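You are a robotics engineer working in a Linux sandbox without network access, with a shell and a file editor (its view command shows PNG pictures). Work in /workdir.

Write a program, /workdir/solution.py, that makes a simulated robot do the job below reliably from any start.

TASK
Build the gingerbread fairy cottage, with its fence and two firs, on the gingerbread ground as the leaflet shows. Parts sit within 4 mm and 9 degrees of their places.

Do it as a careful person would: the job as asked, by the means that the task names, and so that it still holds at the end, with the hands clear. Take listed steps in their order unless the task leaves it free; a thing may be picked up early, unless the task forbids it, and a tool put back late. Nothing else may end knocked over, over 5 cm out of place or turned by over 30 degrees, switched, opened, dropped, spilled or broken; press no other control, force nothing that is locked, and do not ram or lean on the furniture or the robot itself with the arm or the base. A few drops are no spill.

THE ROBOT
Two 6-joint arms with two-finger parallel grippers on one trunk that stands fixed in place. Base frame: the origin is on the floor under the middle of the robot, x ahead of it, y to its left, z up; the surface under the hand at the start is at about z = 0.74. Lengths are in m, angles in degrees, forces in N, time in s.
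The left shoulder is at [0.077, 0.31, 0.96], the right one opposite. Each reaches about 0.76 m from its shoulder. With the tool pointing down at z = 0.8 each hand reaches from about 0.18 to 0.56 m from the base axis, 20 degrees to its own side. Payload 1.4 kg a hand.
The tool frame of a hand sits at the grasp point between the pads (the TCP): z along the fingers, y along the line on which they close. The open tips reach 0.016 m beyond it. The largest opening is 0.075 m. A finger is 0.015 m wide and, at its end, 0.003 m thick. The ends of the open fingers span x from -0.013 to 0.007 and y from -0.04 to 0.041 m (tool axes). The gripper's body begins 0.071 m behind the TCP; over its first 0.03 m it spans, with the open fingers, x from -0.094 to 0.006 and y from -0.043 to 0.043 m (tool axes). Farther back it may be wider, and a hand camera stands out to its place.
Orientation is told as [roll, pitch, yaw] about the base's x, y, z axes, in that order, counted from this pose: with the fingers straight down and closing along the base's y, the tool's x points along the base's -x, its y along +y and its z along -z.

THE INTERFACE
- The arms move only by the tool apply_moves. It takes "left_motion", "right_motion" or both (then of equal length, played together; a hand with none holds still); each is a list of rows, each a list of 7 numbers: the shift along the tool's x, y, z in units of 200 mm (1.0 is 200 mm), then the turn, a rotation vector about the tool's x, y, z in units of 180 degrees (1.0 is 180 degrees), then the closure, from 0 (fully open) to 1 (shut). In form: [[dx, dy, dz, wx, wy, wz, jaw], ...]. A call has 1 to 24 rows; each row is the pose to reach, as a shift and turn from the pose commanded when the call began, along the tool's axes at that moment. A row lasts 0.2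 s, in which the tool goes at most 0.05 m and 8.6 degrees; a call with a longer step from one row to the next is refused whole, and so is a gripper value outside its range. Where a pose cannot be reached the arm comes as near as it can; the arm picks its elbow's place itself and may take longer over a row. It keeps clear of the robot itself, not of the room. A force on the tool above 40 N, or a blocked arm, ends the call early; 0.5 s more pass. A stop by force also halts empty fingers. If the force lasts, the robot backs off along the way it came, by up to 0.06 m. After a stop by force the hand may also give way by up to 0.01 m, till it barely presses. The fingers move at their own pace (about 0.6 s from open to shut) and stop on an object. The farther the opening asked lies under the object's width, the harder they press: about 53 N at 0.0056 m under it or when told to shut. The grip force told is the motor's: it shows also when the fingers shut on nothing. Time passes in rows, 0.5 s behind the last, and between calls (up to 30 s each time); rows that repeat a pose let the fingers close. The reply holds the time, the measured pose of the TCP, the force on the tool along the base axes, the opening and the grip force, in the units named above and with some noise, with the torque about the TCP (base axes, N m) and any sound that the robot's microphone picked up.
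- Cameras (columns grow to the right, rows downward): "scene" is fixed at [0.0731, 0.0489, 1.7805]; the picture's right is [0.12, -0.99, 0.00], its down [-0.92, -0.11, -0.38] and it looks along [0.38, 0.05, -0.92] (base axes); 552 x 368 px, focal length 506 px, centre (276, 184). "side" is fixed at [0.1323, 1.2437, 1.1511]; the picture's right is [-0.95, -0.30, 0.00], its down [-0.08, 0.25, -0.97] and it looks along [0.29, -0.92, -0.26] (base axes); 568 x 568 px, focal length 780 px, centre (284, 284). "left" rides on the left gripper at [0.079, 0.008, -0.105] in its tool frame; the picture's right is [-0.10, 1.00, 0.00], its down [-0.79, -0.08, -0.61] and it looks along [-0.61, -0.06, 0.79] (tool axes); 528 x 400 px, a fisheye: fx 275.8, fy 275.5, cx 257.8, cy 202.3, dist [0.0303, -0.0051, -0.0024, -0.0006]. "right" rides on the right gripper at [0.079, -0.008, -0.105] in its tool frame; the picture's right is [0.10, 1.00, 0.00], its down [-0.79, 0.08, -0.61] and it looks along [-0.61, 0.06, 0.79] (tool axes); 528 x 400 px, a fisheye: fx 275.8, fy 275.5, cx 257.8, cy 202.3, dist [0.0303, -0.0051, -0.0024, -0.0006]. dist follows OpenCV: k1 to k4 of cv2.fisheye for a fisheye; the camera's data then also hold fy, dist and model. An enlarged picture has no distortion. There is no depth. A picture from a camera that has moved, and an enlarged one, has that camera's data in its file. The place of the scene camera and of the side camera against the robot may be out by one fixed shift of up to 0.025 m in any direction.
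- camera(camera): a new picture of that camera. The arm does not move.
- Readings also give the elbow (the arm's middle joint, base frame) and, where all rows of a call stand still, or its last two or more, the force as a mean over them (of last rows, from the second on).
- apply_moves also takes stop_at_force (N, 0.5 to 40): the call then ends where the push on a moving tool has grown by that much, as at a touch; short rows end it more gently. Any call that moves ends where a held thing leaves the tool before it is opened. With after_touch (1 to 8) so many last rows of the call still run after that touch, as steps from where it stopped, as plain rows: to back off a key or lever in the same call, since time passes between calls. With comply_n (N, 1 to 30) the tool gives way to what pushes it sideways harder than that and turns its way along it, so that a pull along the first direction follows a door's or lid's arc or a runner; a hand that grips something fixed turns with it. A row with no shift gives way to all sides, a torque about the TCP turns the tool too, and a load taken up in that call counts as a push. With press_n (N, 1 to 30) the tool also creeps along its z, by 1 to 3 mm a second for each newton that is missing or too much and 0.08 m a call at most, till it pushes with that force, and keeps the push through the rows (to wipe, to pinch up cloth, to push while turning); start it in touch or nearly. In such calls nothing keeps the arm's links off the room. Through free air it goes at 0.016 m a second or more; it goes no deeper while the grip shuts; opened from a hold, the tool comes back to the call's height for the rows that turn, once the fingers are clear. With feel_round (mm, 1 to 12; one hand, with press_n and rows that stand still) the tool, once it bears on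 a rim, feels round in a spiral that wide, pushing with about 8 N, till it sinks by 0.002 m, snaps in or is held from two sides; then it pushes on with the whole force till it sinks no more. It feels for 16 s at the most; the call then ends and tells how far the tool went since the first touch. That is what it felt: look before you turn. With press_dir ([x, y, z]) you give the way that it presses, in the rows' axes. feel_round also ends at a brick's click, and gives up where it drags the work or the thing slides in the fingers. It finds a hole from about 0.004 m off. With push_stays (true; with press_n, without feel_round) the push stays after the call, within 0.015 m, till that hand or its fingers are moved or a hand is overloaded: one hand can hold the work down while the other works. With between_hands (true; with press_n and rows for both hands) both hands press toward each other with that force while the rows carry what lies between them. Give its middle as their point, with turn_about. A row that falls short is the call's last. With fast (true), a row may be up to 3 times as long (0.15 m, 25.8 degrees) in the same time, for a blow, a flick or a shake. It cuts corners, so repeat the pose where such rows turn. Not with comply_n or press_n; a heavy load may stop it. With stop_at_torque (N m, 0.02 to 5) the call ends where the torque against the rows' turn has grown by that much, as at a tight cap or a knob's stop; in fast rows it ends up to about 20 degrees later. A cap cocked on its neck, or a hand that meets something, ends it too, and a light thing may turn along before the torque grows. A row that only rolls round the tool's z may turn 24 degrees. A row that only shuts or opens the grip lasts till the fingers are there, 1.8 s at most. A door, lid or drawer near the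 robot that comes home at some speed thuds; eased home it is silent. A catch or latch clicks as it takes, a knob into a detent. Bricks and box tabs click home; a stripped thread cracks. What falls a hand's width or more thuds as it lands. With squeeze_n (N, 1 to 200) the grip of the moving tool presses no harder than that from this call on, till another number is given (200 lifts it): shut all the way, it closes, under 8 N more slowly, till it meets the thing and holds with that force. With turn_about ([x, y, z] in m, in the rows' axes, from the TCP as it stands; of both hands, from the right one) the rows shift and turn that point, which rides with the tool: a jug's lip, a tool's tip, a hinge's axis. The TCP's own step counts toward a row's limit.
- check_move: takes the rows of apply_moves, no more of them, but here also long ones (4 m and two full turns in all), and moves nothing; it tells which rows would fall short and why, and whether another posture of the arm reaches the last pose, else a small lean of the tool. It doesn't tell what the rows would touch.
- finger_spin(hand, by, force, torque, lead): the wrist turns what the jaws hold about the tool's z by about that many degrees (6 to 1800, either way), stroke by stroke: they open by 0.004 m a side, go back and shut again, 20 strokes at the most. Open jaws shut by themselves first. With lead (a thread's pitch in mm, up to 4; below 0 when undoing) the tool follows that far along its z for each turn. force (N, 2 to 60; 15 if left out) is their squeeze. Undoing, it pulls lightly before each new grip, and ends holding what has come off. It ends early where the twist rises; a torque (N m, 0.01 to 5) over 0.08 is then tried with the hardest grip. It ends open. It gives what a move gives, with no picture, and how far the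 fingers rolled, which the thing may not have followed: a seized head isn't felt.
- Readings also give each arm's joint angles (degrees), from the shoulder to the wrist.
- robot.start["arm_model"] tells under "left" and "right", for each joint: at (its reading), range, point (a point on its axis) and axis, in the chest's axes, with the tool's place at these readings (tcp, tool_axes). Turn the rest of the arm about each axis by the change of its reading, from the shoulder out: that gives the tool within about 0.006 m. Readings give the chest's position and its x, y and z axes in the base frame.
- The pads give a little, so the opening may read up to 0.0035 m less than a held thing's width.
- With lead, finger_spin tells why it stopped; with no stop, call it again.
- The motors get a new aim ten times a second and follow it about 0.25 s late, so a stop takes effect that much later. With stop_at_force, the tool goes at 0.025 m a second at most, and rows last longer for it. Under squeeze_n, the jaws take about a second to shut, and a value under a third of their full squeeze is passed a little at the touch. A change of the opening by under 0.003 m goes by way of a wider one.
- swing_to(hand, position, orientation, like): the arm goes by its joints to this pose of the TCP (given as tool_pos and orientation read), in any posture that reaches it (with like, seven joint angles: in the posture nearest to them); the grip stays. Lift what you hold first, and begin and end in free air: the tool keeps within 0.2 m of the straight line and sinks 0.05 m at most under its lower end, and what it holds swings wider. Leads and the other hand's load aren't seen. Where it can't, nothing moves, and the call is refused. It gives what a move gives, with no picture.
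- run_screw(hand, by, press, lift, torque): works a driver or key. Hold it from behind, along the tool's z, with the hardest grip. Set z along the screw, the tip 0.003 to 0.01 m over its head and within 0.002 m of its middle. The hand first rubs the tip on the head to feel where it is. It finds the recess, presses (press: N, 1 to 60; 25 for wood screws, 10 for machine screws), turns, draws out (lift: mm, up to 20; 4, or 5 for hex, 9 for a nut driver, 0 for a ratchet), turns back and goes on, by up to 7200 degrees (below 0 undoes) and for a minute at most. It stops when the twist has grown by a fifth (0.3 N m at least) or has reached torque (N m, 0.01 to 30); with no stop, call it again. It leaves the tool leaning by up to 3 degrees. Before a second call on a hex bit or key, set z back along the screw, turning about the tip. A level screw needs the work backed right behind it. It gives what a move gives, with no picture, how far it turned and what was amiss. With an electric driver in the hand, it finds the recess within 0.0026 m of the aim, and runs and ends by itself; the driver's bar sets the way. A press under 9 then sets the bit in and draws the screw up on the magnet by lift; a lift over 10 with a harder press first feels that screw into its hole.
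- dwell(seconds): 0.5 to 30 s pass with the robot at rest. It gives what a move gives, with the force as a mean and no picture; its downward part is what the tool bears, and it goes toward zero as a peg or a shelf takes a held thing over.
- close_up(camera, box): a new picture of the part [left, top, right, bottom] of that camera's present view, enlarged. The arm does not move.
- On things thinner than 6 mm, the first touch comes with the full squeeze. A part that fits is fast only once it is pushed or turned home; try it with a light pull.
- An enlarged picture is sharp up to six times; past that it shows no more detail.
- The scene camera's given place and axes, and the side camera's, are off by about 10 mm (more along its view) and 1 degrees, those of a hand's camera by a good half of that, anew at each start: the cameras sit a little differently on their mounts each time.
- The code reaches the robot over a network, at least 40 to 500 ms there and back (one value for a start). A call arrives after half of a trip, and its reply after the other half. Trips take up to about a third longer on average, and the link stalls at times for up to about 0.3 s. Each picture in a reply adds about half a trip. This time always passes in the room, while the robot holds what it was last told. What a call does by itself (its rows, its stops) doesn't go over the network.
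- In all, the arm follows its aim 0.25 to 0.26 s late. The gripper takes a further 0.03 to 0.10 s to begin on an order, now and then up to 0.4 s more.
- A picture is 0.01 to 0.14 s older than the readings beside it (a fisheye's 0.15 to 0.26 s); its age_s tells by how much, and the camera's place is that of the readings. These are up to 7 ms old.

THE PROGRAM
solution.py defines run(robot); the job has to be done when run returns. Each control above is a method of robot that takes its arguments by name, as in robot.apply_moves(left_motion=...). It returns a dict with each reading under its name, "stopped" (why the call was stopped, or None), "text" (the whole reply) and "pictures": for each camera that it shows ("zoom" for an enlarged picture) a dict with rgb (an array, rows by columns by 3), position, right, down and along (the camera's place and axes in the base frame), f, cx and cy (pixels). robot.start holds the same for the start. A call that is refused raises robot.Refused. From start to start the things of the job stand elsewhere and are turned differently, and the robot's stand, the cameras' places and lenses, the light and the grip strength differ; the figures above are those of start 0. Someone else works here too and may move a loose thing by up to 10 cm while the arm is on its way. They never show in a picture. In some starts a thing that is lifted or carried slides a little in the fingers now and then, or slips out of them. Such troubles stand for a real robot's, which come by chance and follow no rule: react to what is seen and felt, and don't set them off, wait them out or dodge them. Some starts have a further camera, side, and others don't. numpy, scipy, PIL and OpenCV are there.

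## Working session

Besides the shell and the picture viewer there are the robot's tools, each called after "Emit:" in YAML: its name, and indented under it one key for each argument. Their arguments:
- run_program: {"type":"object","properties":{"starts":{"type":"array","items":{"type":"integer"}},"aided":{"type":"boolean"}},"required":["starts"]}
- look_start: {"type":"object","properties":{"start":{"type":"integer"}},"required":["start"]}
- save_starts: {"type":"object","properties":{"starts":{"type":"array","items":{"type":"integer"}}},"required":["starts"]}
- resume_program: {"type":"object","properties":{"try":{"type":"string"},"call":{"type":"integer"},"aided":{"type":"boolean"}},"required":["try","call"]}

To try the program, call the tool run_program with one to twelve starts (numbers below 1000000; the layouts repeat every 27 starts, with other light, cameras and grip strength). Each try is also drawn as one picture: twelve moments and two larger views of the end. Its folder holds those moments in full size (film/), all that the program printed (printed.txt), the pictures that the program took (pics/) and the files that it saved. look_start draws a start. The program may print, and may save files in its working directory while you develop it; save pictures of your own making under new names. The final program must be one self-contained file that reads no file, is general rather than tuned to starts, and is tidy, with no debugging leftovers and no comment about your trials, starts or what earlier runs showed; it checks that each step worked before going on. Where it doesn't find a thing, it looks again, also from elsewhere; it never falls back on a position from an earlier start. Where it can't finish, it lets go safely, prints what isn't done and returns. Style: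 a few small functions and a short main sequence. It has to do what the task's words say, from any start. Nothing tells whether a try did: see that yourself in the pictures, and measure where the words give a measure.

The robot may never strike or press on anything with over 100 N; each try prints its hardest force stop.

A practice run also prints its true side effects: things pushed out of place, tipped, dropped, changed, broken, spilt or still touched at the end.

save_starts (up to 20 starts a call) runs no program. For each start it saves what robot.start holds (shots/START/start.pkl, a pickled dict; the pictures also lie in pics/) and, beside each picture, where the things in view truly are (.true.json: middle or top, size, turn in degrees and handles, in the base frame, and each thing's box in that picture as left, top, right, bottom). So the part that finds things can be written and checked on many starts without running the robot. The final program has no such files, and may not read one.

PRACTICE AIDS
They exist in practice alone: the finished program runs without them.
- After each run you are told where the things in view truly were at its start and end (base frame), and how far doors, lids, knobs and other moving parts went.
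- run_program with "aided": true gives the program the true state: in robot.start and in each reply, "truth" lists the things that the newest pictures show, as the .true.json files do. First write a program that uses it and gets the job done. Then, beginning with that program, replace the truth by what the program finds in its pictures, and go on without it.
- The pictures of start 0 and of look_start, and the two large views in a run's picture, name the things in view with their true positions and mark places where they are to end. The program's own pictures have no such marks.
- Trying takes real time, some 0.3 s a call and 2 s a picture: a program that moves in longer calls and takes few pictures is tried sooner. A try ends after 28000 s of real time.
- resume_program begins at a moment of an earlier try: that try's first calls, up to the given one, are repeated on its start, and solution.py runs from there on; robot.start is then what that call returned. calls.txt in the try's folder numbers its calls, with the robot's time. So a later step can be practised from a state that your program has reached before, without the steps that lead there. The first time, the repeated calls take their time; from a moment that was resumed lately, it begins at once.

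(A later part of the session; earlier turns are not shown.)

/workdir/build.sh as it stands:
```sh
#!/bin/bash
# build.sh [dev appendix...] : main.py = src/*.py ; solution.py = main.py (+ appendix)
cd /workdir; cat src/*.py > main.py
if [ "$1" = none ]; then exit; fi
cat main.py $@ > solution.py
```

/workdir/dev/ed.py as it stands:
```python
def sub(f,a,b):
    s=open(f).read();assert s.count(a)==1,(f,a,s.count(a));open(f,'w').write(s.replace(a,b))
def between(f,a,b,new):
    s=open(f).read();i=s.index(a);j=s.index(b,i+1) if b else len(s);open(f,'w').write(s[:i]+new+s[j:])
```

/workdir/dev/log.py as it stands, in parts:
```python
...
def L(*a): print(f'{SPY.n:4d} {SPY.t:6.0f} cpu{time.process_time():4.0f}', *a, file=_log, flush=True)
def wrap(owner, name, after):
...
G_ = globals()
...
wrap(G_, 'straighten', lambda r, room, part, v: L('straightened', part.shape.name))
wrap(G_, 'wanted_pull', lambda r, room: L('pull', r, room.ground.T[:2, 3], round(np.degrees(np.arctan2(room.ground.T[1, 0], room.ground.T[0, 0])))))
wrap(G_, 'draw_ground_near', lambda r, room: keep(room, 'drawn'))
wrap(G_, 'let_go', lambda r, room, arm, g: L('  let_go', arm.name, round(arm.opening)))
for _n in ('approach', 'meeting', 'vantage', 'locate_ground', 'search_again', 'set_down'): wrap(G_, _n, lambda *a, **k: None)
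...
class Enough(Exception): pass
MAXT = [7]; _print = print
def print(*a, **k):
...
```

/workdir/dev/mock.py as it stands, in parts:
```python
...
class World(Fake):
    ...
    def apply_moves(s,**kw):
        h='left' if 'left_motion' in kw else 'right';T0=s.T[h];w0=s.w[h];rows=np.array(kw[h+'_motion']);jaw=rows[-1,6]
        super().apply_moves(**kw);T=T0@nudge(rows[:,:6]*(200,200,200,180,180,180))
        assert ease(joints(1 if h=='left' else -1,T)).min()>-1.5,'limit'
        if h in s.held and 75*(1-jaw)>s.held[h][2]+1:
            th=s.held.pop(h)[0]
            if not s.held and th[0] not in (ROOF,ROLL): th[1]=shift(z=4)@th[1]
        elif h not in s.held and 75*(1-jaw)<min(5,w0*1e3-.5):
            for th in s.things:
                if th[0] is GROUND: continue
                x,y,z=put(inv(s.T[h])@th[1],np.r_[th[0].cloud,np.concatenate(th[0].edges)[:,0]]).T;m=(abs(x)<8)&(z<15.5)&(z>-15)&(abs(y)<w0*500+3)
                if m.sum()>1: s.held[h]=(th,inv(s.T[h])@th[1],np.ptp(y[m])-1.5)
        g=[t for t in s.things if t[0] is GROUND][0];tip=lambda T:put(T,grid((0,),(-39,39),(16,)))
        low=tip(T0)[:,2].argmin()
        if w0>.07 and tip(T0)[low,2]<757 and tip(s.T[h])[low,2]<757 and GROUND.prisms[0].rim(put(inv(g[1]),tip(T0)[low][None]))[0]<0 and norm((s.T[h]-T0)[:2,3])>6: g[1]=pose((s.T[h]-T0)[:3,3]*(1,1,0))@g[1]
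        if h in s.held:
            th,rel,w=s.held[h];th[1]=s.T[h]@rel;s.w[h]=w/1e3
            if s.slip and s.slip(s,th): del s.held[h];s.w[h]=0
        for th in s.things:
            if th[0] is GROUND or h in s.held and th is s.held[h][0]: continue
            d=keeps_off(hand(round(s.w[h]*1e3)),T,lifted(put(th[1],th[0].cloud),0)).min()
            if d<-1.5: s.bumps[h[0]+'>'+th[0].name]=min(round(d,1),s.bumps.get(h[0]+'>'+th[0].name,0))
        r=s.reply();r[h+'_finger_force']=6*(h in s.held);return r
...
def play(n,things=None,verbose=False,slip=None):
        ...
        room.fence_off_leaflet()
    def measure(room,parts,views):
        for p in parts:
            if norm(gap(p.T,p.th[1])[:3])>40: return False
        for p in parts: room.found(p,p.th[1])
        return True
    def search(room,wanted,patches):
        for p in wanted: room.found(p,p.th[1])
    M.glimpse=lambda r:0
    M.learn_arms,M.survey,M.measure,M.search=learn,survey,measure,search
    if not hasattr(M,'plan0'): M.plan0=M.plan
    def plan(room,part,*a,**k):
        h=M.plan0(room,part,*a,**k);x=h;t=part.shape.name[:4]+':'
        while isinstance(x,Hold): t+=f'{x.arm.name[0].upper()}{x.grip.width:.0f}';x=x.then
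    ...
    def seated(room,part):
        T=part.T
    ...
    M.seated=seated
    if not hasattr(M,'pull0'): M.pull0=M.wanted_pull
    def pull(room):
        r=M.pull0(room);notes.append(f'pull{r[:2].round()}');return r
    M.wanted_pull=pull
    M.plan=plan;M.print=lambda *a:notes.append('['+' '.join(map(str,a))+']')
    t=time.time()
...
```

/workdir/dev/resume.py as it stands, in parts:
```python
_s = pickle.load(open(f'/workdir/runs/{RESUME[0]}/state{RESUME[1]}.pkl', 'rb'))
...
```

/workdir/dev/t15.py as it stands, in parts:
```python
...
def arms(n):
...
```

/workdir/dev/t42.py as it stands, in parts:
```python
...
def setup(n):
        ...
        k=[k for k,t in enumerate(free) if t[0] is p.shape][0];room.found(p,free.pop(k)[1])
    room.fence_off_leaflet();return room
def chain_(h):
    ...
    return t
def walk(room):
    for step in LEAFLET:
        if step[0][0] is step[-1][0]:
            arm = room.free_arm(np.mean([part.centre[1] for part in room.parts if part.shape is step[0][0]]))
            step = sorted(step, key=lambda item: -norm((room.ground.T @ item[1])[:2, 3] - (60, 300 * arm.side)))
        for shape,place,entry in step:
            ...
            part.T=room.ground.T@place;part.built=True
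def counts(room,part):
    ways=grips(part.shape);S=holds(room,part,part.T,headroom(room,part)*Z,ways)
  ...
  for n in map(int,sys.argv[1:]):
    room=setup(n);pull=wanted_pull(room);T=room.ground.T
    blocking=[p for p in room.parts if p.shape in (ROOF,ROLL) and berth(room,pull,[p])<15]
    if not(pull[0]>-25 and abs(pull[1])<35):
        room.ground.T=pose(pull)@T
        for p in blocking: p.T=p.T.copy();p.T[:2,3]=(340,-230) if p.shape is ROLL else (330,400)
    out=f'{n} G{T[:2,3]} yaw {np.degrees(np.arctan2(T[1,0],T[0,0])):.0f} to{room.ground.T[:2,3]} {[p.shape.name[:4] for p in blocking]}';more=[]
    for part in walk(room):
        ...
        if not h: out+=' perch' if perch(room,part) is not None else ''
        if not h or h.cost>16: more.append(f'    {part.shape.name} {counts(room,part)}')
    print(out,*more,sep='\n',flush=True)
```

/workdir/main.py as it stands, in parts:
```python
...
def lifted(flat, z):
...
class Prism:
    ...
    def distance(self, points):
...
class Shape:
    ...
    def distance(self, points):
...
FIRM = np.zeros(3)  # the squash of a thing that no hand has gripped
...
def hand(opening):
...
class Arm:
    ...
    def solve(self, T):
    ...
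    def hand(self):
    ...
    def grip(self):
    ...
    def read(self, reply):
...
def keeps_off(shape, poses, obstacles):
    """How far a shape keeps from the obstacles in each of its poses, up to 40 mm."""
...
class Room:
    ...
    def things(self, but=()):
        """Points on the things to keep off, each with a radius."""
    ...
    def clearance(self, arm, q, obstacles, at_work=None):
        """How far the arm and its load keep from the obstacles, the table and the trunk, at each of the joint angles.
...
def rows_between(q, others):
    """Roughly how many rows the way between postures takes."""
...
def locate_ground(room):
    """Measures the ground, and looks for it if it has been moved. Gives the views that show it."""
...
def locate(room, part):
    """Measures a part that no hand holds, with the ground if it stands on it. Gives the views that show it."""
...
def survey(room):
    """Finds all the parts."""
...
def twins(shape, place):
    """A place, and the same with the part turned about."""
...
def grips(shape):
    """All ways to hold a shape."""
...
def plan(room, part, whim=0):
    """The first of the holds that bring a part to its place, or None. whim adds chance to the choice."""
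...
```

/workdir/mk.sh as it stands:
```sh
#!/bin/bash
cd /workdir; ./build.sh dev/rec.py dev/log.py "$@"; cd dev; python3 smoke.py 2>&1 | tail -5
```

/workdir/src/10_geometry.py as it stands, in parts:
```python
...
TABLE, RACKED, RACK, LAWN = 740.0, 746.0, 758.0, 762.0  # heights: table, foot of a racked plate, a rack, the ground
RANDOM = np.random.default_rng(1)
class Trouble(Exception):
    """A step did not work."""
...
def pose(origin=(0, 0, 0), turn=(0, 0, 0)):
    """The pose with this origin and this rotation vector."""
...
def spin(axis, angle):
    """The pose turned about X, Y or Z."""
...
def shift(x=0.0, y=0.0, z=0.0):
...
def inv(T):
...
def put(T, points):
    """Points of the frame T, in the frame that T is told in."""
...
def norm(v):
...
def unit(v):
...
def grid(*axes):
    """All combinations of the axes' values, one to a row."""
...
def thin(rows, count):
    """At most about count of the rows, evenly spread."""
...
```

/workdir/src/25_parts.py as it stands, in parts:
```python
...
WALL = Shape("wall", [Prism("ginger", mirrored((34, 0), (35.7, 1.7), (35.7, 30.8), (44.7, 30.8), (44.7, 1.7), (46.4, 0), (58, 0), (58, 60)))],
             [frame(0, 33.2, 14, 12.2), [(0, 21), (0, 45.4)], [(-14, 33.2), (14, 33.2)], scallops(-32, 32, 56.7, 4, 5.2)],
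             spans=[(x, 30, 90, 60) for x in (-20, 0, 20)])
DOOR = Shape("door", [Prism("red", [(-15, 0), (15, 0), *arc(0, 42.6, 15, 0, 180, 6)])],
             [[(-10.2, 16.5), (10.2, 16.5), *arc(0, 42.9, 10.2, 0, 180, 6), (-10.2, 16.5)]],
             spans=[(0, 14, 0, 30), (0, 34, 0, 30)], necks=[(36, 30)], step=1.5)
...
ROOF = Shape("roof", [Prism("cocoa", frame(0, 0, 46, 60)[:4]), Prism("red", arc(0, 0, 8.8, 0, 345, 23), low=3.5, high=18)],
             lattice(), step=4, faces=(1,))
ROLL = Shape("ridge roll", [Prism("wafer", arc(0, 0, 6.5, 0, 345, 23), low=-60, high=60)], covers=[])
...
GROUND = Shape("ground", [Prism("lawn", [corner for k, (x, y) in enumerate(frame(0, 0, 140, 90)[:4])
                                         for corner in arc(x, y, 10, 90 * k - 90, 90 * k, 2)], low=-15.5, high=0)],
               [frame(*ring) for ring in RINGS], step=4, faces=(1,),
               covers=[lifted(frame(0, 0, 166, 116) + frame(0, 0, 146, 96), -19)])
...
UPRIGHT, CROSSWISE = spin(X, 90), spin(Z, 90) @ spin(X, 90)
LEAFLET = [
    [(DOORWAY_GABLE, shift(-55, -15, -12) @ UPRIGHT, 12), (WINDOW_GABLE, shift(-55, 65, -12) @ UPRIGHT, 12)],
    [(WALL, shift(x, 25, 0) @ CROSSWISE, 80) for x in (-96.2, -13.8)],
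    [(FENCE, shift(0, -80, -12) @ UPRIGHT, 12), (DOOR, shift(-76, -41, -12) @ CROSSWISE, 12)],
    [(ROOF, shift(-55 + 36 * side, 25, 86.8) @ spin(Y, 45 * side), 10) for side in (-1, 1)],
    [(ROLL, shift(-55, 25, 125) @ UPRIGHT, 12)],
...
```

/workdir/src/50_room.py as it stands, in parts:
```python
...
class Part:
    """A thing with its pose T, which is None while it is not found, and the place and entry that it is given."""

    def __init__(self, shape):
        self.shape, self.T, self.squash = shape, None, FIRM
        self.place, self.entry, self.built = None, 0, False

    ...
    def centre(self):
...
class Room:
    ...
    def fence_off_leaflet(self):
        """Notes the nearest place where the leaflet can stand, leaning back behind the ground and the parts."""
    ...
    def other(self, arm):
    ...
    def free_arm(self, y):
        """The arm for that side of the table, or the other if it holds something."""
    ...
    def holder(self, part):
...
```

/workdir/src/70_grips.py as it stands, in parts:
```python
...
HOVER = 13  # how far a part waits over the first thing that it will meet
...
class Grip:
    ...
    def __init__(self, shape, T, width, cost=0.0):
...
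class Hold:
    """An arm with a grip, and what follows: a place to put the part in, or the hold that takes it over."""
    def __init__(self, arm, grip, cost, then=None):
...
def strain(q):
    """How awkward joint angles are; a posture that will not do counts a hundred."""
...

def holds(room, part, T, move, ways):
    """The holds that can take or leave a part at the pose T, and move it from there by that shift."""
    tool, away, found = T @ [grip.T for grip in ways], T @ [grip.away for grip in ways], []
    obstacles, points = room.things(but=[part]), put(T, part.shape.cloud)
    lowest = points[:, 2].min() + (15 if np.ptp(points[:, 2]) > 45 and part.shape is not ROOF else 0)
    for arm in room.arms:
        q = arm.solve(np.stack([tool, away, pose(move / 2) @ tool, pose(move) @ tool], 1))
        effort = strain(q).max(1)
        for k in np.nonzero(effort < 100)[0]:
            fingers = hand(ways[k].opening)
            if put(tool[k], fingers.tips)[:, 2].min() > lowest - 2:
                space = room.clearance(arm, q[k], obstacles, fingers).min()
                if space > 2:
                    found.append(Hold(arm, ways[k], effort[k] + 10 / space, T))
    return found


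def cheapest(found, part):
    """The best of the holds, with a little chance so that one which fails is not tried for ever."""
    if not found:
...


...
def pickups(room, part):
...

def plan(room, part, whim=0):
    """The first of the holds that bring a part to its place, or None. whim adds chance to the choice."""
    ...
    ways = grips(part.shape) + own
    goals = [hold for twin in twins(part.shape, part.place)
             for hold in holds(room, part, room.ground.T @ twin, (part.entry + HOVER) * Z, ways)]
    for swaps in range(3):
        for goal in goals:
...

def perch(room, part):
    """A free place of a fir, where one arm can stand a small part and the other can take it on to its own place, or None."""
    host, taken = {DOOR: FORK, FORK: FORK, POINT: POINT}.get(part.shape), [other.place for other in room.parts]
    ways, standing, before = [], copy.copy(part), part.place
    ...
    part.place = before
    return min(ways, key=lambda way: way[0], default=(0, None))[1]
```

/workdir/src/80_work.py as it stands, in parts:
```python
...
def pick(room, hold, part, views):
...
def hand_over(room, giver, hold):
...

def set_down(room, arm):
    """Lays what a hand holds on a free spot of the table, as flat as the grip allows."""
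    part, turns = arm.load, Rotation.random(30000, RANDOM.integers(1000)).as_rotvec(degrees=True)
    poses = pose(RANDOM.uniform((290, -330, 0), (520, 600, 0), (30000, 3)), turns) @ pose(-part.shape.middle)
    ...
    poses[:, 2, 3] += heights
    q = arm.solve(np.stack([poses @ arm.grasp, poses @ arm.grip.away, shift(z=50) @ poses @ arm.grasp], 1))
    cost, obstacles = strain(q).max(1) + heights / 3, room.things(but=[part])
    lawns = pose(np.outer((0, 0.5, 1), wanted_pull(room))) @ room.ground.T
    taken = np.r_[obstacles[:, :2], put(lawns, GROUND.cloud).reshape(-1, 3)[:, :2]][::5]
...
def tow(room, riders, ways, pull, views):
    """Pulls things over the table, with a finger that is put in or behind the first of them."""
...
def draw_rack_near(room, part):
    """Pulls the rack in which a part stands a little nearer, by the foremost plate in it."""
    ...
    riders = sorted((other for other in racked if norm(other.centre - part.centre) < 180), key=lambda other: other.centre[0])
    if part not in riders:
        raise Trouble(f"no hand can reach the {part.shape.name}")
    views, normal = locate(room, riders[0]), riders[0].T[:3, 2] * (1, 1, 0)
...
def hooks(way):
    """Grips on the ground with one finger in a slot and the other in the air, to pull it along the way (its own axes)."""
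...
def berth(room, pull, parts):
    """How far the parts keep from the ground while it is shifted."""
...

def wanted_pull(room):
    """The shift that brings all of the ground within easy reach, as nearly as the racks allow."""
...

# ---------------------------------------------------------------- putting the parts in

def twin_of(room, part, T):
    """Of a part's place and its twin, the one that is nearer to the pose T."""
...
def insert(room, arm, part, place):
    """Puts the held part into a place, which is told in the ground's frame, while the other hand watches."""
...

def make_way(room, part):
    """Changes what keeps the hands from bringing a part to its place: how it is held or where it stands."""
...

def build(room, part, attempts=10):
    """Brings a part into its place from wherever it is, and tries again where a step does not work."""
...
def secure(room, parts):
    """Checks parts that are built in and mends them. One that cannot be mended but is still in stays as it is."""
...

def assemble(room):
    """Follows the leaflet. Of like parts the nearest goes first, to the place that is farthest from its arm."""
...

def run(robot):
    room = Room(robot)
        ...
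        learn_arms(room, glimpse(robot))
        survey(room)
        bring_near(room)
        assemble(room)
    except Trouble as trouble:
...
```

```bash
cd /workdir/dev && cat > t47.py <<'E'
from t42 import *
for n,name,xs,y in ((5,'door',(370,390,410,430,450),50),(5,'door',(390,410,430),10),(2,'pointed fir half',(335,360,385,410),60)):
  for x in xs:
    room=setup(n);room.ground.T[:2,3]=x,y
    for p in room.parts:
        if p.shape is ROLL: p.T=shift(0,-600,0)@p.T
    for part in walk(room):
        if part.shape.name==name:
            h=plan(room,part);print(n,x,y,counts(room,part),chain_(h),h and round(h.cost))
            if n==5 and x==390 and y==50:
                for tw in twins(DOOR,part.place)[:1]:
                  for g in grips(DOOR):
                    T=room.ground.T@tw;P=np.array([T@g.T,T@g.away,shift(z=25)@T@g.T]);sp=keeps_off(hand(g.opening),P,room.things(but=[part])).min()
                    if sp>2 and P[0,2,2]<-.5: print('   ',g.width,g.T[:3,2]*100,g.T[:3,0]*100,round(sp),[(a.solve(P)[1],round(room.clearance(a,a.solve(P),room.things(but=[part]),hand(g.opening)).min())) for a in room.arms[1:]])
E
python3 t47.py | cut -c1-170 | awk '!/^    /||c++<14'
```

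```text
5 370 50 at [ 496. -146.  775.] S[L30x1 R30x5 R7x28] G[R7x4] R30L30R7 21
5 390 50 at [ 496. -146.  775.] S[L30x1 R30x5 R7x28] G[]  None
    7 [   0. -100.    0.] [100.   0.   0.] 7 [(array([  61.,   54.,   59.,   67.,   90., -122.]), 7)]
    7 [   0. -100.    0.] [100.   0.   0.] 3 [(array([  61.,   54.,   59.,   67.,   90., -122.]), 3)]
    7 [ 14. -99.   0.] [99. 14.  0.] 6 [(array([  64.,   49.,   70.,   57.,   97., -119.]), 6)]
    7 [ 14. -99.   0.] [99. 14.  0.] 4 [(array([  63.,   50.,   70.,   57.,   97., -120.]), 4)]
    7 [ 14. -99.   0.] [99. 14.  0.] 2 [(array([  63.,   50.,   69.,   57.,   97., -120.]), 2)]
    7 [ 28. -96.   0.] [96. 28.  0.] 4 [(array([  66.,   46.,   78.,   48.,  104., -117.]), 4)]
    7 [ 28. -96.   0.] [96. 28.  0.] 5 [(array([  67.,   46.,   79.,   47.,  104., -117.]), 5)]
    7 [ 28. -96.   0.] [96. 28.  0.] 7 [(array([  67.,   46.,   80.,   47.,  104., -117.]), 7)]
    7 [ 41. -91.   0.] [91. 41.  0.] 6 [(array([  71.,   45.,   87.,   38.,  112., -114.]), 6)]
    7 [ 41. -91.   0.] [91. 41.  0.] 6 [(array([  71.,   45.,   87.,   39.,  112., -114.]), 6)]
    7 [ 41. -91.   0.] [91. 41.  0.] 4 [(array([  71.,   45.,   87.,   38.,  112., -114.]), 4)]
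    7 [ 41. -91.   0.] [91. 41.  0.] 5 [(array([  70.,   45.,   86.,   40.,  112., -115.]), 5)]
    7 [ 53. -85.   0.] [85. 53.  0.] 4 [(array([  74.,   46.,   92.,   31.,  120., -113.]), 4)]
    7 [ 53. -85.   0.] [85. 53.  0.] 4 [(array([  72.,   45.,   90.,   32.,  120., -114.]), 4)]
5 410 50 at [ 496. -146.  775.] S[L30x1 R30x5 R7x28] G[L7x2 R7x2] R7 9
5 430 50 at [ 496. -146.  775.] S[L30x1 R30x5 R7x28] G[L7x8 R7x8] R7 8
5 450 50 at [ 496. -146.  775.] S[L30x1 R30x5 R7x28] G[L7x8 R7x8] R7 8
5 390 10 at [ 496. -146.  775.] S[L30x1 R30x5 R7x28] G[]  None
5 410 10 at [ 496. -146.  775.] S[L30x1 R30x5 R7x28] G[L7x2 R7x2] R7 9
5 430 10 at [ 496. -146.  775.] S[L30x1 R30x5 R7x28] G[L7x8 R7x8] R7 8
2 335 60 at [ 586. -128.  792.] S[R38x3 R56x3] G[L38x4 L7x3]  None
2 335 60 at [ 602. -231.  792.] S[R38x3 R56x4] G[L38x2 L7x5 R38x4 R7x3] R38L56R38 13
2 360 60 at [ 586. -128.  792.] S[R38x3 R56x3] G[L38x4 L56x2 L7x3]  None
2 360 60 at [ 602. -231.  792.] S[R38x3 R56x4] G[L38x8 L56x6 L7x3 R38x4 R56x2 R7x3] R38L56R38 13
2 385 60 at [ 586. -128.  792.] S[R38x3 R56x3] G[L38x8 L56x6 L7x5 R38x4 R56x4] R38L56R38 14
2 385 60 at [ 602. -231.  792.] S[R38x3 R56x4] G[L38x12 L56x8 L7x3 R38x8 R56x4 R7x3] R38L56R38 13
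2 410 60 at [ 586. -128.  792.] S[R38x3 R56x3] G[L38x10 L56x6 L7x5 R38x4 R56x4] R38L56R38 13
2 410 60 at [ 602. -231.  792.] S[R38x3 R56x4] G[L38x10 L56x8 L7x3 R38x8 R56x6 R7x3] R56 1
```

```bash
cd /workdir && cat > /tmp/e2.py <<'E'
exec(open('dev/ed.py').read())
g='src/70_grips.py';w='src/80_work.py';r='src/50_room.py'
sub(r,'''    def __init__(self, shape):
        self.shape, self.T, self.squash = shape, None, FIRM''','''    def __init__(self, shape, T=None):
        self.shape, self.T, self.squash = shape, T, FIRM''')
sub(g,'[other.place for other in room.parts]','[other.place for other in room.parts if other.built or other is part]')
sub(g,'''    goals = [hold for twin in twins(part.shape, part.place)
             for hold in holds(room, part, room.ground.T @ twin, (part.entry + HOVER) * Z, ways)]
''','''    goals = placings(room, part, room.ground.T, ways)
''')
sub(g,'def plan(','''def placings(room, part, ground, ways):
    return [hold for twin in twins(part.shape, part.place) for hold in holds(room, part, ground @ twin, (part.entry + HOVER) * Z, ways)]


def plan(''')
sub(w,'def set_down(room, arm):\n    """Lays what a hand holds on a free spot of the table, as flat as the grip allows."""',
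 'def set_down(room, arm, pull=0 * Z):\n    """Lays what a hand holds on the table, as flat as the grip allows, clear of all things and of a pull on the ground."""')
sub(w,'np.outer((0, 0.5, 1), wanted_pull(room))','np.outer((0, 0.5, 1), pull)')
between(w,'def wanted_pull(','# ---------------------------------------------------------------- putting','''def rehearse(room, grounds):
    """How hard the job would be with the ground at each of the poses: the fewer holds will do for a part, the harder."""
    trial, costs = copy.copy(room), np.zeros(len(grounds))
    for k, part in enumerate(room.parts):
        trial.parts = room.parts[k:]
        starts = {(hold.arm, hold.grip) for hold in pickups(trial, part)}
        for n, ground in enumerate(grounds if part.shape is not ROLL else ()):
            trial.parts = [Part(other.shape, ground @ other.place) for other in room.parts[:k]]
            goals = [(hold.arm, hold.grip) for hold in placings(trial, part, ground, grips(part.shape))]
            costs[n] += 10 / (0.3 + len(goals)) + 5 / (0.5 + sum(goal in starts for goal in goals))
    return costs


def best_pull(room):
    """The shift of the ground that makes the job easiest, as far as the racks allow; none if it gains little."""
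    racked = [part for part in room.parts if part.shape not in (ROOF, ROLL)]
    pulls = grid(range(335, 460, 30), range(-10, 111, 30), (room.ground.T[2, 3],)) - room.ground.T[:3, 3]
    least = min(22, berth(room, 0 * Z, racked) - 2)
    pulls = np.array([0 * Z] + [pull for pull in pulls if norm(pull) > 25 and berth(room, pull, racked) > least])
    effort = [2 * pull.any() + norm(pull) / 100 + 1.5 * len(in_way(room, pull)) for pull in pulls]
    return pulls[np.argmin(rehearse(room, pose(pulls) @ room.ground.T) + effort)]


def draw_ground(room, pull):
    """Shifts the ground, after laying aside what is in its way."""
    for part in in_way(room, pull):
        views = locate(room, part)
        pick(room, cheapest(pickups(room, part), part), part, views)
        set_down(room, room.holder(part), pull)
    views = locate_ground(room)
    tow(room, [room.ground], hooks(unit(pull) @ room.ground.T[:3, :3]), pull, views)
    locate_ground(room)


def bring_near(room):
    """Pulls the racks and the ground nearer, where the hands could not reach all over them."""
    pull = None
    for _ in range(6):
        try:
            for arm in room.arms:
                if arm.load:
                    set_down(room, arm)
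            for part in room.parts:
                if part.shape not in (ROOF, ROLL) and not pickups(room, part):
                    draw_rack_near(room, part)
            pull = best_pull(room)
            if not pull.any():
                return
            draw_ground(room, pull)
        except Trouble as trouble:
            print(f"{trouble}; trying again")


''')
sub(w,'    pull = None\n    for _ in range(6):','    for _ in range(5):')
sub(w,'def rehearse(','''def in_way(room, pull):
    return [part for part in room.parts if part.shape in (ROOF, ROLL) and pull.any() and berth(room, pull, [part]) < 10]


def rehearse(''')
between(w,'def assemble(','def run(','''def allot(room):
    """Gives each part its place. Of like parts the nearest goes first, to the place that is farthest from its arm."""
    for shape in dict.fromkeys(part.shape for part in room.parts):
        like = [part for part in room.parts if part.shape is shape]
        shoulder = (60, 300 * room.free_arm(like[0].centre[1]).side)
        places = sorted((item[1:] for step in LEAFLET for item in step if item[0] is shape),
                        key=lambda item: -norm((room.ground.T @ item[0])[:2, 3] - shoulder))
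        for part, T, (place, entry) in zip(like, sorted((part.T for part in like), key=lambda T: T[0, 3]), places):
            part.T, part.place, part.entry = T, place, entry


def assemble(room):
    """Builds the parts in, in the leaflet's order. Those that a part will touch are checked before it, and all at the end."""
    for part in room.parts:
        secure(room, [other for other in room.parts if other.built and other.shape is not WALL and
                      part.shape.distance(put(inv(part.place) @ other.place, other.shape.cloud)).min() < 3])
        build(room, part)
    secure(room, [part for part in room.parts if part.shape is not WALL])


''')
sub(w,'        survey(room)\n','        survey(room)\n        allot(room)\n')
E
python3 /tmp/e2.py && ./build.sh none && cd dev && python3 - <<'E'
s=open('t42.py').read()
a=s.index('def walk');b=s.index('def counts')
s=s[:a]+'''def walk(room):
    for part in room.parts:
        yield part
        part.T=room.ground.T@part.place;part.built=True
'''+s[b:]
s=s.replace("room.fence_off_leaflet();return room","room.fence_off_leaflet();allot(room);return room").replace("pull=wanted_pull(room);","t0=time.time();pull=best_pull(room);t0=time.time()-t0;")
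s=s.replace("blocking=[p for p in room.parts if p.shape in (ROOF,ROLL) and berth(room,pull,[p])<15]","blocking=in_way(room,pull)").replace("if not(pull[0]>-25 and abs(pull[1])<35):","if 1:").replace("out=f'{n} G","out=f'{n} {t0:.0f}s G").replace("h.cost>16","h.cost>12")
open('t42.py','w').write(s)
E
(timeout 560 python3 t42.py 0 1 2 3 4 5 6 > /tmp/m1.txt 2>&1 & timeout 560 python3 t42.py 7 8 9 10 11 12 13 > /tmp/m2.txt 2>&1; wait); cat /tmp/m1.txt /tmp/m2.txt
```

```text
0 153s G[470.  77.] yaw -9 to[335.  80.] [] door:L72(1) wind:L72(2) wall:L7(7) wall:L7(6) fenc:R7(5) door:R7(8) roof:L18(3) roof:L18(3) ridg:L13(3) fork:R56(1) fork:R38(1) poin:NONE perch poin:R38(3)
    pointed fir half at [ 540. -271.  792.] S[R38x5 R56x5 R7x55] G[L38x6 L56x4 L7x10]
1 81s G[528. 126.] yaw -88 to[365. 110.] ['roof'] door:L72(1) wind:L72(2) wall:L7(7) wall:L7(6) fenc:R7(5) door:R7(7) roof:L18(2) roof:L18(1) ridg:R13(5) fork:R38(1) fork:R38(1) poin:R56(1) poin:R56(1)
2 115s G[537. 172.] yaw -176 to[425.  80.] ['ridg'] door:L72(2) wind:L72(2) wall:L7(10) wall:L7(7) fenc:R7(6) door:NONE perch roof:L18R7(11) roof:L18(1) ridg:R13(5) fork:R38(1) fork:R38(1) poin:R56(6) poin:R38(2)
    door at [ 486. -133.  775.] S[R30x5 R7x43] G[L7x33]
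7 64s G[495.  99.] yaw -95 to[425. 110.] [] door:L72(1) wind:L72(2) wall:L7(7) wall:L7(6) fenc:R7(5) door:L7(8) roof:L18(3) roof:L18(1) ridg:R13L13(12) fork:R38(1) fork:R38(1) poin:R56(1) poin:R56(1)
    ridge roll at [ 648. -346.  746.] S[R13x12] G[L13x482 R13x70]
8 172s G[476.  65.] yaw -93 to[425.  80.] [] door:L72(1) wind:L72(1) wall:L7(7) wall:L7(6) fenc:R7(5) door:R7(8) roof:R18(2) roof:L18(1) ridg:L13(2) fork:R38(1) fork:R38(1) poin:R56(1) poin:R56(1)
9 167s G[359. -22.] yaw 11 to[359. -22.] [] door:L72(1) wind:L72(1) wall:L7(7) wall:L7(6) fenc:R7(5) door:R7(7) roof:L18(4) roof:L18(2) ridg:R13(2) fork:R56(1) fork:R38(1) poin:R38(5) poin:R38(2)
```

```bash
cd /workdir && cat > /tmp/e3.py <<'E'
exec(open('dev/ed.py').read())
g='src/70_grips.py';w='src/80_work.py';r='src/50_room.py'
between(g,'def holds(','def cheapest(','''def holds(room, part, T, move, ways):
    """The holds that can take or leave a part at the pose T, and move it from there by that shift."""
    obstacles, points, found = room.things(but=[part]), put(T, part.shape.cloud), []
    lowest = points[:, 2].min() + (15 if np.ptp(points[:, 2]) > 45 and part.shape is not ROOF else 0)
    for opening in sorted({grip.opening for grip in ways}):
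        alike = [grip for grip in ways if grip.opening == opening]
        tool, away = T @ [grip.T for grip in alike], T @ [grip.away for grip in alike]
        too_low = put(tool, hand(opening).tips)[..., 2].min(1) < lowest - 2
        for arm in room.arms:
            q = arm.solve(np.stack([tool, away, pose(move / 2) @ tool, pose(move) @ tool], 1))
            effort = strain(q).max(1) + 100 * too_low
            chosen = np.nonzero(effort < 100)[0]
            if len(chosen):
                spaces = room.clearance(arm, q[chosen].reshape(-1, 6), obstacles, hand(opening)).reshape(-1, 4).min(1)
                found += [Hold(arm, alike[k], effort[k] + 10 / space, T) for k, space in zip(chosen, spaces) if space > 2]
    return found


''')
sub(g,'''def placings(room, part, ground, ways):
    return [hold for twin in twins(part.shape, part.place) for hold in holds(room, part, ground @ twin, (part.entry + HOVER) * Z, ways)]


''','')
sub(g,'''    goals = placings(room, part, room.ground.T, ways)
''','''    goals = [hold for twin in twins(part.shape, part.place)
             for hold in holds(room, part, room.ground.T @ twin, (part.entry + HOVER) * Z, ways)]
''')
between(w,'    trial, costs = copy.copy(room)','    return costs','''    trial, costs, built = copy.copy(room), np.zeros(len(grounds)), np.zeros((0, 4))
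    for k, part in enumerate(room.parts):
        trial.parts = room.parts[k:]
        starts = {(hold.arm, hold.grip) for hold in pickups(trial, part)}
        free = [(twin, [grip for grip in grips(part.shape) if keeps_off(hand(grip.opening), twin @ [grip.T, grip.away], built).min() > 2])
                for twin in twins(part.shape, part.place)]
        trial.parts, built = [], np.r_[built, lifted(put(part.place, part.shape.cloud), 0)]
        for n, ground in enumerate(grounds):
            goals = [hold for twin, ways in free for hold in holds(trial, part, ground @ twin, (part.entry + HOVER) * Z, ways)]
            costs[n] += 10 / (0.3 + len(goals)) + 5 / (0.5 + sum((goal.arm, goal.grip) in starts for goal in goals))
''')
sub(w,'''    trial, costs, built = copy.copy(room), np.zeros(len(grounds)), np.zeros((0, 4))
''','''    trial, costs, built = copy.copy(room), np.zeros(len(grounds)), np.zeros((0, 4))
    trial.leaflet = room.leaflet[:0]
''')
E
python3 /tmp/e3.py && ./build.sh none && cd dev && (timeout 560 python3 t42.py 0 1 2 3 4 5 6 > /tmp/m1.txt 2>&1 & timeout 560 python3 t42.py 7 8 9 10 11 12 13 > /tmp/m2.txt 2>&1; wait); cat /tmp/m1.txt /tmp/m2.txt
```

```text
0 40s G[470.  77.] yaw -9 to[335.  80.] [] door:L72(1) wind:L72(2) wall:L7(7) wall:L7(6) fenc:R7(5) door:R7(8) roof:L18(3) roof:L18(3) ridg:L13(3) fork:R56(1) fork:R38(1) poin:NONE perch poin:R38(3)
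    pointed fir half at [ 540. -271.  792.] S[R38x5 R56x5 R7x55] G[L38x6 L56x4 L7x10]
1 24s G[528. 126.] yaw -88 to[365. 110.] ['roof'] door:L72(1) wind:L72(2) wall:L7(7) wall:L7(6) fenc:R7(5) door:R7(7) roof:L18(2) roof:L18(1) ridg:R13(5) fork:R38(1) fork:R38(1) poin:R56(1) poin:R56(1)
2 25s G[537. 172.] yaw -176 to[425.  80.] ['ridg'] door:L72(2) wind:L72(2) wall:L7(10) wall:L7(7) fenc:R7(6) door:NONE perch roof:L18R7(11) roof:L18(1) ridg:R13(5) fork:R38(1) fork:R38(1) poin:R56(6) poin:R38(2)
    door at [ 486. -133.  775.] S[R30x5 R7x43] G[L7x33]
3 28s G[470. 125.] yaw 11 to[365.  20.] [] door:L72(1) wind:L72(2) wall:L7(7) wall:L7(6) fenc:R7(5) door:R7(8) roof:L18(2) roof:L18(3) ridg:R13(8) fork:R38(2) fork:R38(1) poin:NONE perch poin:R38(3)
    pointed fir half at [ 543. -237.  792.] S[R38x5 R56x5 R7x48] G[L38x6 L56x4]
4 32s G[522.  49.] yaw -90 to[425.  50.] ['ridg'] door:L72(2) wind:NONE wall:L7(7) wall:NONE fenc:R7(5) door:R7(8) roof:L18(3) roof:L18(1) ridg:L13(4) fork:R38(1) fork:R38(1) poin:R56(1) poin:R56(1)
    window gable at [709. 398. 811.] S[] G[L7x92 L72x10 R7x16 R72x2]
    wall at [605. 388. 776.] S[] G[L7x16]
5 26s G[526. 104.] yaw -87 to[365. 110.] [] door:L72(1) wind:L72(2) wall:L7(7) wall:L7(6) fenc:R7(5) door:R7(8) roof:L18(2) roof:L18(1) ridg:L13(2) fork:R38(1) fork:R38(1) poin:R56(1) poin:R56(1)
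6 26s G[402.  57.] yaw -165 to[402.  57.] [] door:L72(1) wind:L72(1) wall:L7(8) wall:L7(7) fenc:R7(5) door:L7R30L7(24) roof:L18R7(11) roof:L18(1) ridg:L13(3) fork:R38(1) fork:R38(1) poin:R38(1) poin:R38(1)
    door at [ 429. -195.  775.] S[L7x1 R30x5 R7x50] G[L7x8]
7 40s G[495.  99.] yaw -95 to[335. 110.] [] door:L72(2) wind:L72(2) wall:L7(7) wall:L7(6) fenc:R7(5) door:R7(8) roof:L18(2) roof:L18(1) ridg:R13(5) fork:R38(1) fork:R38(1) poin:R56(1) poin:R56(1)
8 26s G[476.  65.] yaw -93 to[425.  80.] [] door:L72(1) wind:L72(1) wall:L7(7) wall:L7(6) fenc:R7(5) door:R7(8) roof:R18(2) roof:L18(1) ridg:L13(2) fork:R38(1) fork:R38(1) poin:R56(1) poin:R56(1)
9 27s G[359. -22.] yaw 11 to[359. -22.] [] door:L72(1) wind:L72(1) wall:L7(7) wall:L7(6) fenc:R7(5) door:R7(7) roof:L18(4) roof:L18(2) ridg:R13(2) fork:R56(1) fork:R38(1) poin:R38(5) poin:R38(2)
10 24s G[518.  13.] yaw -88 to[335.  20.] [] door:L72(1) wind:L72(1) wall:L7(7) wall:L7(6) fenc:R7(5) door:R7(8) roof:L18(3) roof:L18(1) ridg:R13(9) fork:R38(1) fork:R38(1) poin:R56(1) poin:R56(1)
11 30s G[402.   6.] yaw -91 to[335.  20.] [] door:L72(1) wind:L72(1) wall:L7(7) wall:L7(6) fenc:R7(5) door:R7(7) roof:R18(4) roof:L18(1) ridg:R13(7) fork:R38(1) fork:R38(1) poin:R56(1) poin:R56(1)
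12 24s G[498. 110.] yaw -90 to[425. 110.] ['roof'] door:L72(1) wind:L72(2) wall:L7(7) wall:L7(6) fenc:R7(5) door:L7(8) roof:L18(3) roof:L18(1) ridg:L13(2) fork:R56(1) fork:R38(1) poin:R56(1) poin:R56(1)
13 21s G[514.  94.] yaw -90 to[395.  80.] ['ridg'] door:L72(1) wind:L72(2) wall:L7(7) wall:L7(6) fenc:R7(5) door:R7(8) roof:L18(3) roof:L18(1) ridg:L13(3) fork:R38(1) fork:R38(1) poin:R56(1) poin:R56(1)
```

```bash
cd /workdir && cat > /tmp/e4.py <<'E'
exec(open('dev/ed.py').read())
g='src/70_grips.py';w='src/80_work.py'
between(w,'def make_way(','def build(','''def stop_over(room, part, spare):
    """Stands a part in a spare place for a while."""
    place, part.place = part.place, spare
    try:
        build(room, part, attempts=3)
    finally:
        part.place, part.built = place, False


def carry_in(room, part, views, whim):
    """Takes a part up, hands it over as need be and puts it in, or else makes that possible. Tells if it sits."""
    hold = plan(room, part, whim)
    spare = perch(room, part) if hold is None or hold.cost > 20 else None
    if spare is not None:
        return stop_over(room, part, spare)
    if hold is None:
        return set_down(room, room.holder(part)) if room.holder(part) else draw_rack_near(room, part)
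    if not room.holder(part):
        pick(room, hold, part, views)
    while isinstance(hold.then, Hold):
        hand_over(room, hold.arm, hold.then)
        hold = hold.then
    return insert(room, hold.arm, part, twin_of(room, part, hold.then))


''')
sub(w,'''    if part not in riders:
        raise Trouble(f"no hand can reach the {part.shape.name}")''','''    if part not in riders or part.centre[0] < 500:
        raise Trouble(f"no hand can bring the {part.shape.name} to its place")''')
sub(g,"    return min(ways, key=lambda way: way[0], default=(0, None))[1]","    return min((way for way in ways if way[0] < 24), key=lambda way: way[0], default=(0, None))[1]")
l='dev/log.py'
sub(l,"'wanted_pull'","'best_pull'");sub(l,"'draw_ground_near'","'bring_near'")
sub(l,"wrap(G_, 'let_go'","wrap(G_, 'tow', lambda r, room, riders, ways, pull, v: L('towed', riders[0].shape.name, pull, riders[0].centre, [a.q - a.aim for a in room.arms]))\nwrap(G_, 'let_go'")
m='dev/mock.py'
sub(m,'M.pull0=M.wanted_pull','M.pull0=M.best_pull');sub(m,'M.wanted_pull=pull','M.best_pull=pull')
sub(m,"        if h in s.held:\n            th,rel","""        if h not in s.held and abs(w0*1e3-19)<.5 and abs((s.T[h]-T0)[2,3])<2 and norm((s.T[h]-T0)[:2,3])>20 and s.T[h][2,3]<830:
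            near=[t for t in s.things if t[0] not in(GROUND,ROOF,ROLL) and norm(t[1][:2,3]-T0[:2,3])<200 and t[1][2,3]<748]
            for t in near: t[1]=pose((s.T[h]-T0)[:3,3]*(1,1,0))@t[1]
        if h in s.held:
            th,rel""")
sub(m,"M.plan=plan;","M.allot=allot;M.plan=plan;")
sub(m,"    M.glimpse=lambda","""    if not hasattr(M,'allot0'): M.allot0=M.allot
    def allot(room):
        M.allot0(room)
        for p in room.parts: p.th=min((t for t in W.things if t[0] is p.shape),key=lambda t:norm(t[1][:3,3]-p.T[:3,3]))
    M.glimpse=lambda""")
E
python3 /tmp/e4.py && ./build.sh none && cat dev/resume.py dev/cheat.py && cd dev && (timeout 570 python3 mock.py 4 > /tmp/m1.txt 2>&1 &  timeout 570 python3 mock.py 2 > /tmp/m2.txt 2>&1; wait); cat /tmp/m1.txt /tmp/m2.txt
```

```text
_s = pickle.load(open(f'/workdir/runs/{RESUME[0]}/state{RESUME[1]}.pkl', 'rb'))
_first = pickle.load(open(f'/workdir/runs/{RESUME[0]}/calls.pkl', 'rb'))[2]
_init2 = Room.__init__
def _init3(self, robot):
    robot.n = RESUME[1]
    robot.start = {**_first, **robot.start, 'truth': _first.get('truth'), 'pictures': {n: a['lens'] for n, a in zip(('left', 'right'), _s['arms'])}}
    _init2(self, robot); restore(self, _s)
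Room.__init__ = _init3
def learn_arms(room, lead): pass
def glimpse(robot): pass
if _s['parts'][0]['T'] is not None:
    def survey(room): pass
if any(p['built'] for p in _s['parts']):
    def draw_ground_near(room): pass
    LEAFLET_ALL = LEAFLET; _assemble = assemble
    def assemble(room):
        global LEAFLET
        for s in (WALL, DOOR, POINT): grips(s)
        for p in room.parts: p.place = p.place if p.built else None
        LEAFLET = [st for st in ([i for i in step if not any(p.built and p.shape is i[0] and np.allclose(p.place, i[1]) for p in room.parts)] for step in LEAFLET_ALL) if st]
        _assemble(room)
def survey(room):
    things = {}
    for t in SPY.start['truth']: things[tuple(t['centre'])] = t
    for shape, T in map(truth_pose, things.values()):
        part = next((p for p in room.parts if p.shape is shape and p.T is None), None)
        if part: room.found(part, T)
    room.fence_off_leaflet(); room.colours = DENTED; keep(room, 'surveyed')
4 robot 176s calls 94 pics 15 cpu 78s {'l>wall': np.float64(-3.2), 'l>ridge roll': np.float64(-1.7)} pull[-97.   1.] [no free spot for the ridge roll; trying again] door:L72(1) [no free way for the left arm; trying again] door:L75(1) door:L75(2) door:L75(3) door:L75(1) door:L75(3) [Stopped because the doorway gable could not be put in. Not built in: doorway gable, window gable, wall, wall, fence, door, roof, roof, ridge roll, forked fir half, forked fir half, pointed fir half, pointed fir half]
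2 robot 455s calls 266 pics 51 cpu 95s {'l>ridge roll': np.float64(-15.5), 'r>ridge roll': np.float64(-14.0), 'l>wall': np.float64(-3.2)} pull[-112.  -92.] [no free spot for the ridge roll; trying again] door:L72R43L7(16) [the fingers missed the doorway gable; trying again] door:L75R43L7(16) door:L75R14L7(16) wind:none [no hand can bring the window gable to its place; trying again] [Stopped because the window gable could not be put in. Not built in: window gable, wall, wall, fence, door, roof, roof, ridge roll, forked fir half, forked fir half, pointed fir half, pointed fir half]
```

```bash
cd /workdir && cat > /tmp/e5.py <<'E'
exec(open('dev/ed.py').read())
w='src/80_work.py'
between(w,'    part, turns = arm.load, Rotation.random(30000','    q = arm.solve(np.stack([poses @ arm.grasp','''    part, count = arm.load, 20000
    lying = UPRIGHT @ spin(Z, RANDOM.uniform(0, 360, count)) if part.shape is ROLL else spin(X, RANDOM.choice((0, 180), count))
    tilts = RANDOM.normal(size=(count, 3)) * RANDOM.choice((0, 15, 45), (count, 1))
    poses = pose(RANDOM.uniform((290, -330, 0), (520, 600, 0), (count, 3)), tilts) @ spin(Z, RANDOM.uniform(0, 360, count))
    poses = poses @ lying @ pose(-part.shape.middle)
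    heights = -put(poses, thin(part.shape.cloud, 80))[..., 2].min(1)
    poses[:, 2, 3] += TABLE + 3 + heights
''')
sub(w,'''    cost, obstacles = strain(q).max(1) + heights / 3, room.things(but=[part])''','''    cost = strain(q).max(1) + heights / 2 + rows_between(arm.q, q[:, 0]) / 10
    obstacles = room.things(but=[part])''')
r='dev/resume.py';s=open(r).read();s=s[:s.index("if _s['parts'][0]['T']")]+'''if _s['parts'][0]['T'] is not None:
    def survey(room): pass
if _s['parts'][0]['place'] is not None:
    def allot(room): pass
    def bring_near(room): pass
    _build = build
    _done = [k for k, p in enumerate(_s['parts']) if p['built']]
    def assemble(room):
        for part in room.parts:
            if room.parts.index(part) in _done: continue
            secure(room, [other for other in room.parts if other.built and other.shape is not WALL and
                          part.shape.distance(put(inv(part.place) @ other.place, other.shape.cloud)).min() < 3])
            build(room, part)
        secure(room, [part for part in room.parts if part.shape is not WALL])
    for _p in _s['parts']:
        _p['place'] = next(pl for st in LEAFLET for _, pl, _ in st if np.allclose(pl, _p['place']))
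'''
open(r,'w').write(s)
E
python3 /tmp/e5.py && ./build.sh none && cd dev && (timeout 570 python3 mock.py 4 > /tmp/m1.txt 2>&1 &  timeout 570 python3 mock.py 2 > /tmp/m2.txt 2>&1; wait); cat /tmp/m1.txt /tmp/m2.txt
```

```text
4 robot 1274s calls 694 pics 166 cpu 172s {'l>wall': np.float64(-3.2)} pull[-97.   1.] pull[-60.   0.] pull[0. 0.] door:L72(2) wind:L72(2) wall:L7(7) wall:L7(6) fenc:R7(5) door:R7(8) roof:L18(2) roof:L18(1) ridg:R13(3) fork:R38(1) poin:R56(1)
2 robot 1321s calls 718 pics 174 cpu 163s {} pull[-112.  -92.] pull[0. 0.] door:L72(2) wind:L72(2) wall:L7(10) wall:L7(7) fenc:R7(6) door:none door:R30(1) door:L7(7) roof:L18R7(11) roof:L18(1) ridg:L13(3) fork:R38(1) poin:R56(6) poin:R38(2)
```

```bash
cd /workdir && sed -i 's/^MAXT = \[7\]/MAXT = [9]/' dev/log.py && ./mk.sh
```

```text
end t=46 calls=17 cpu=2 built=0 
```

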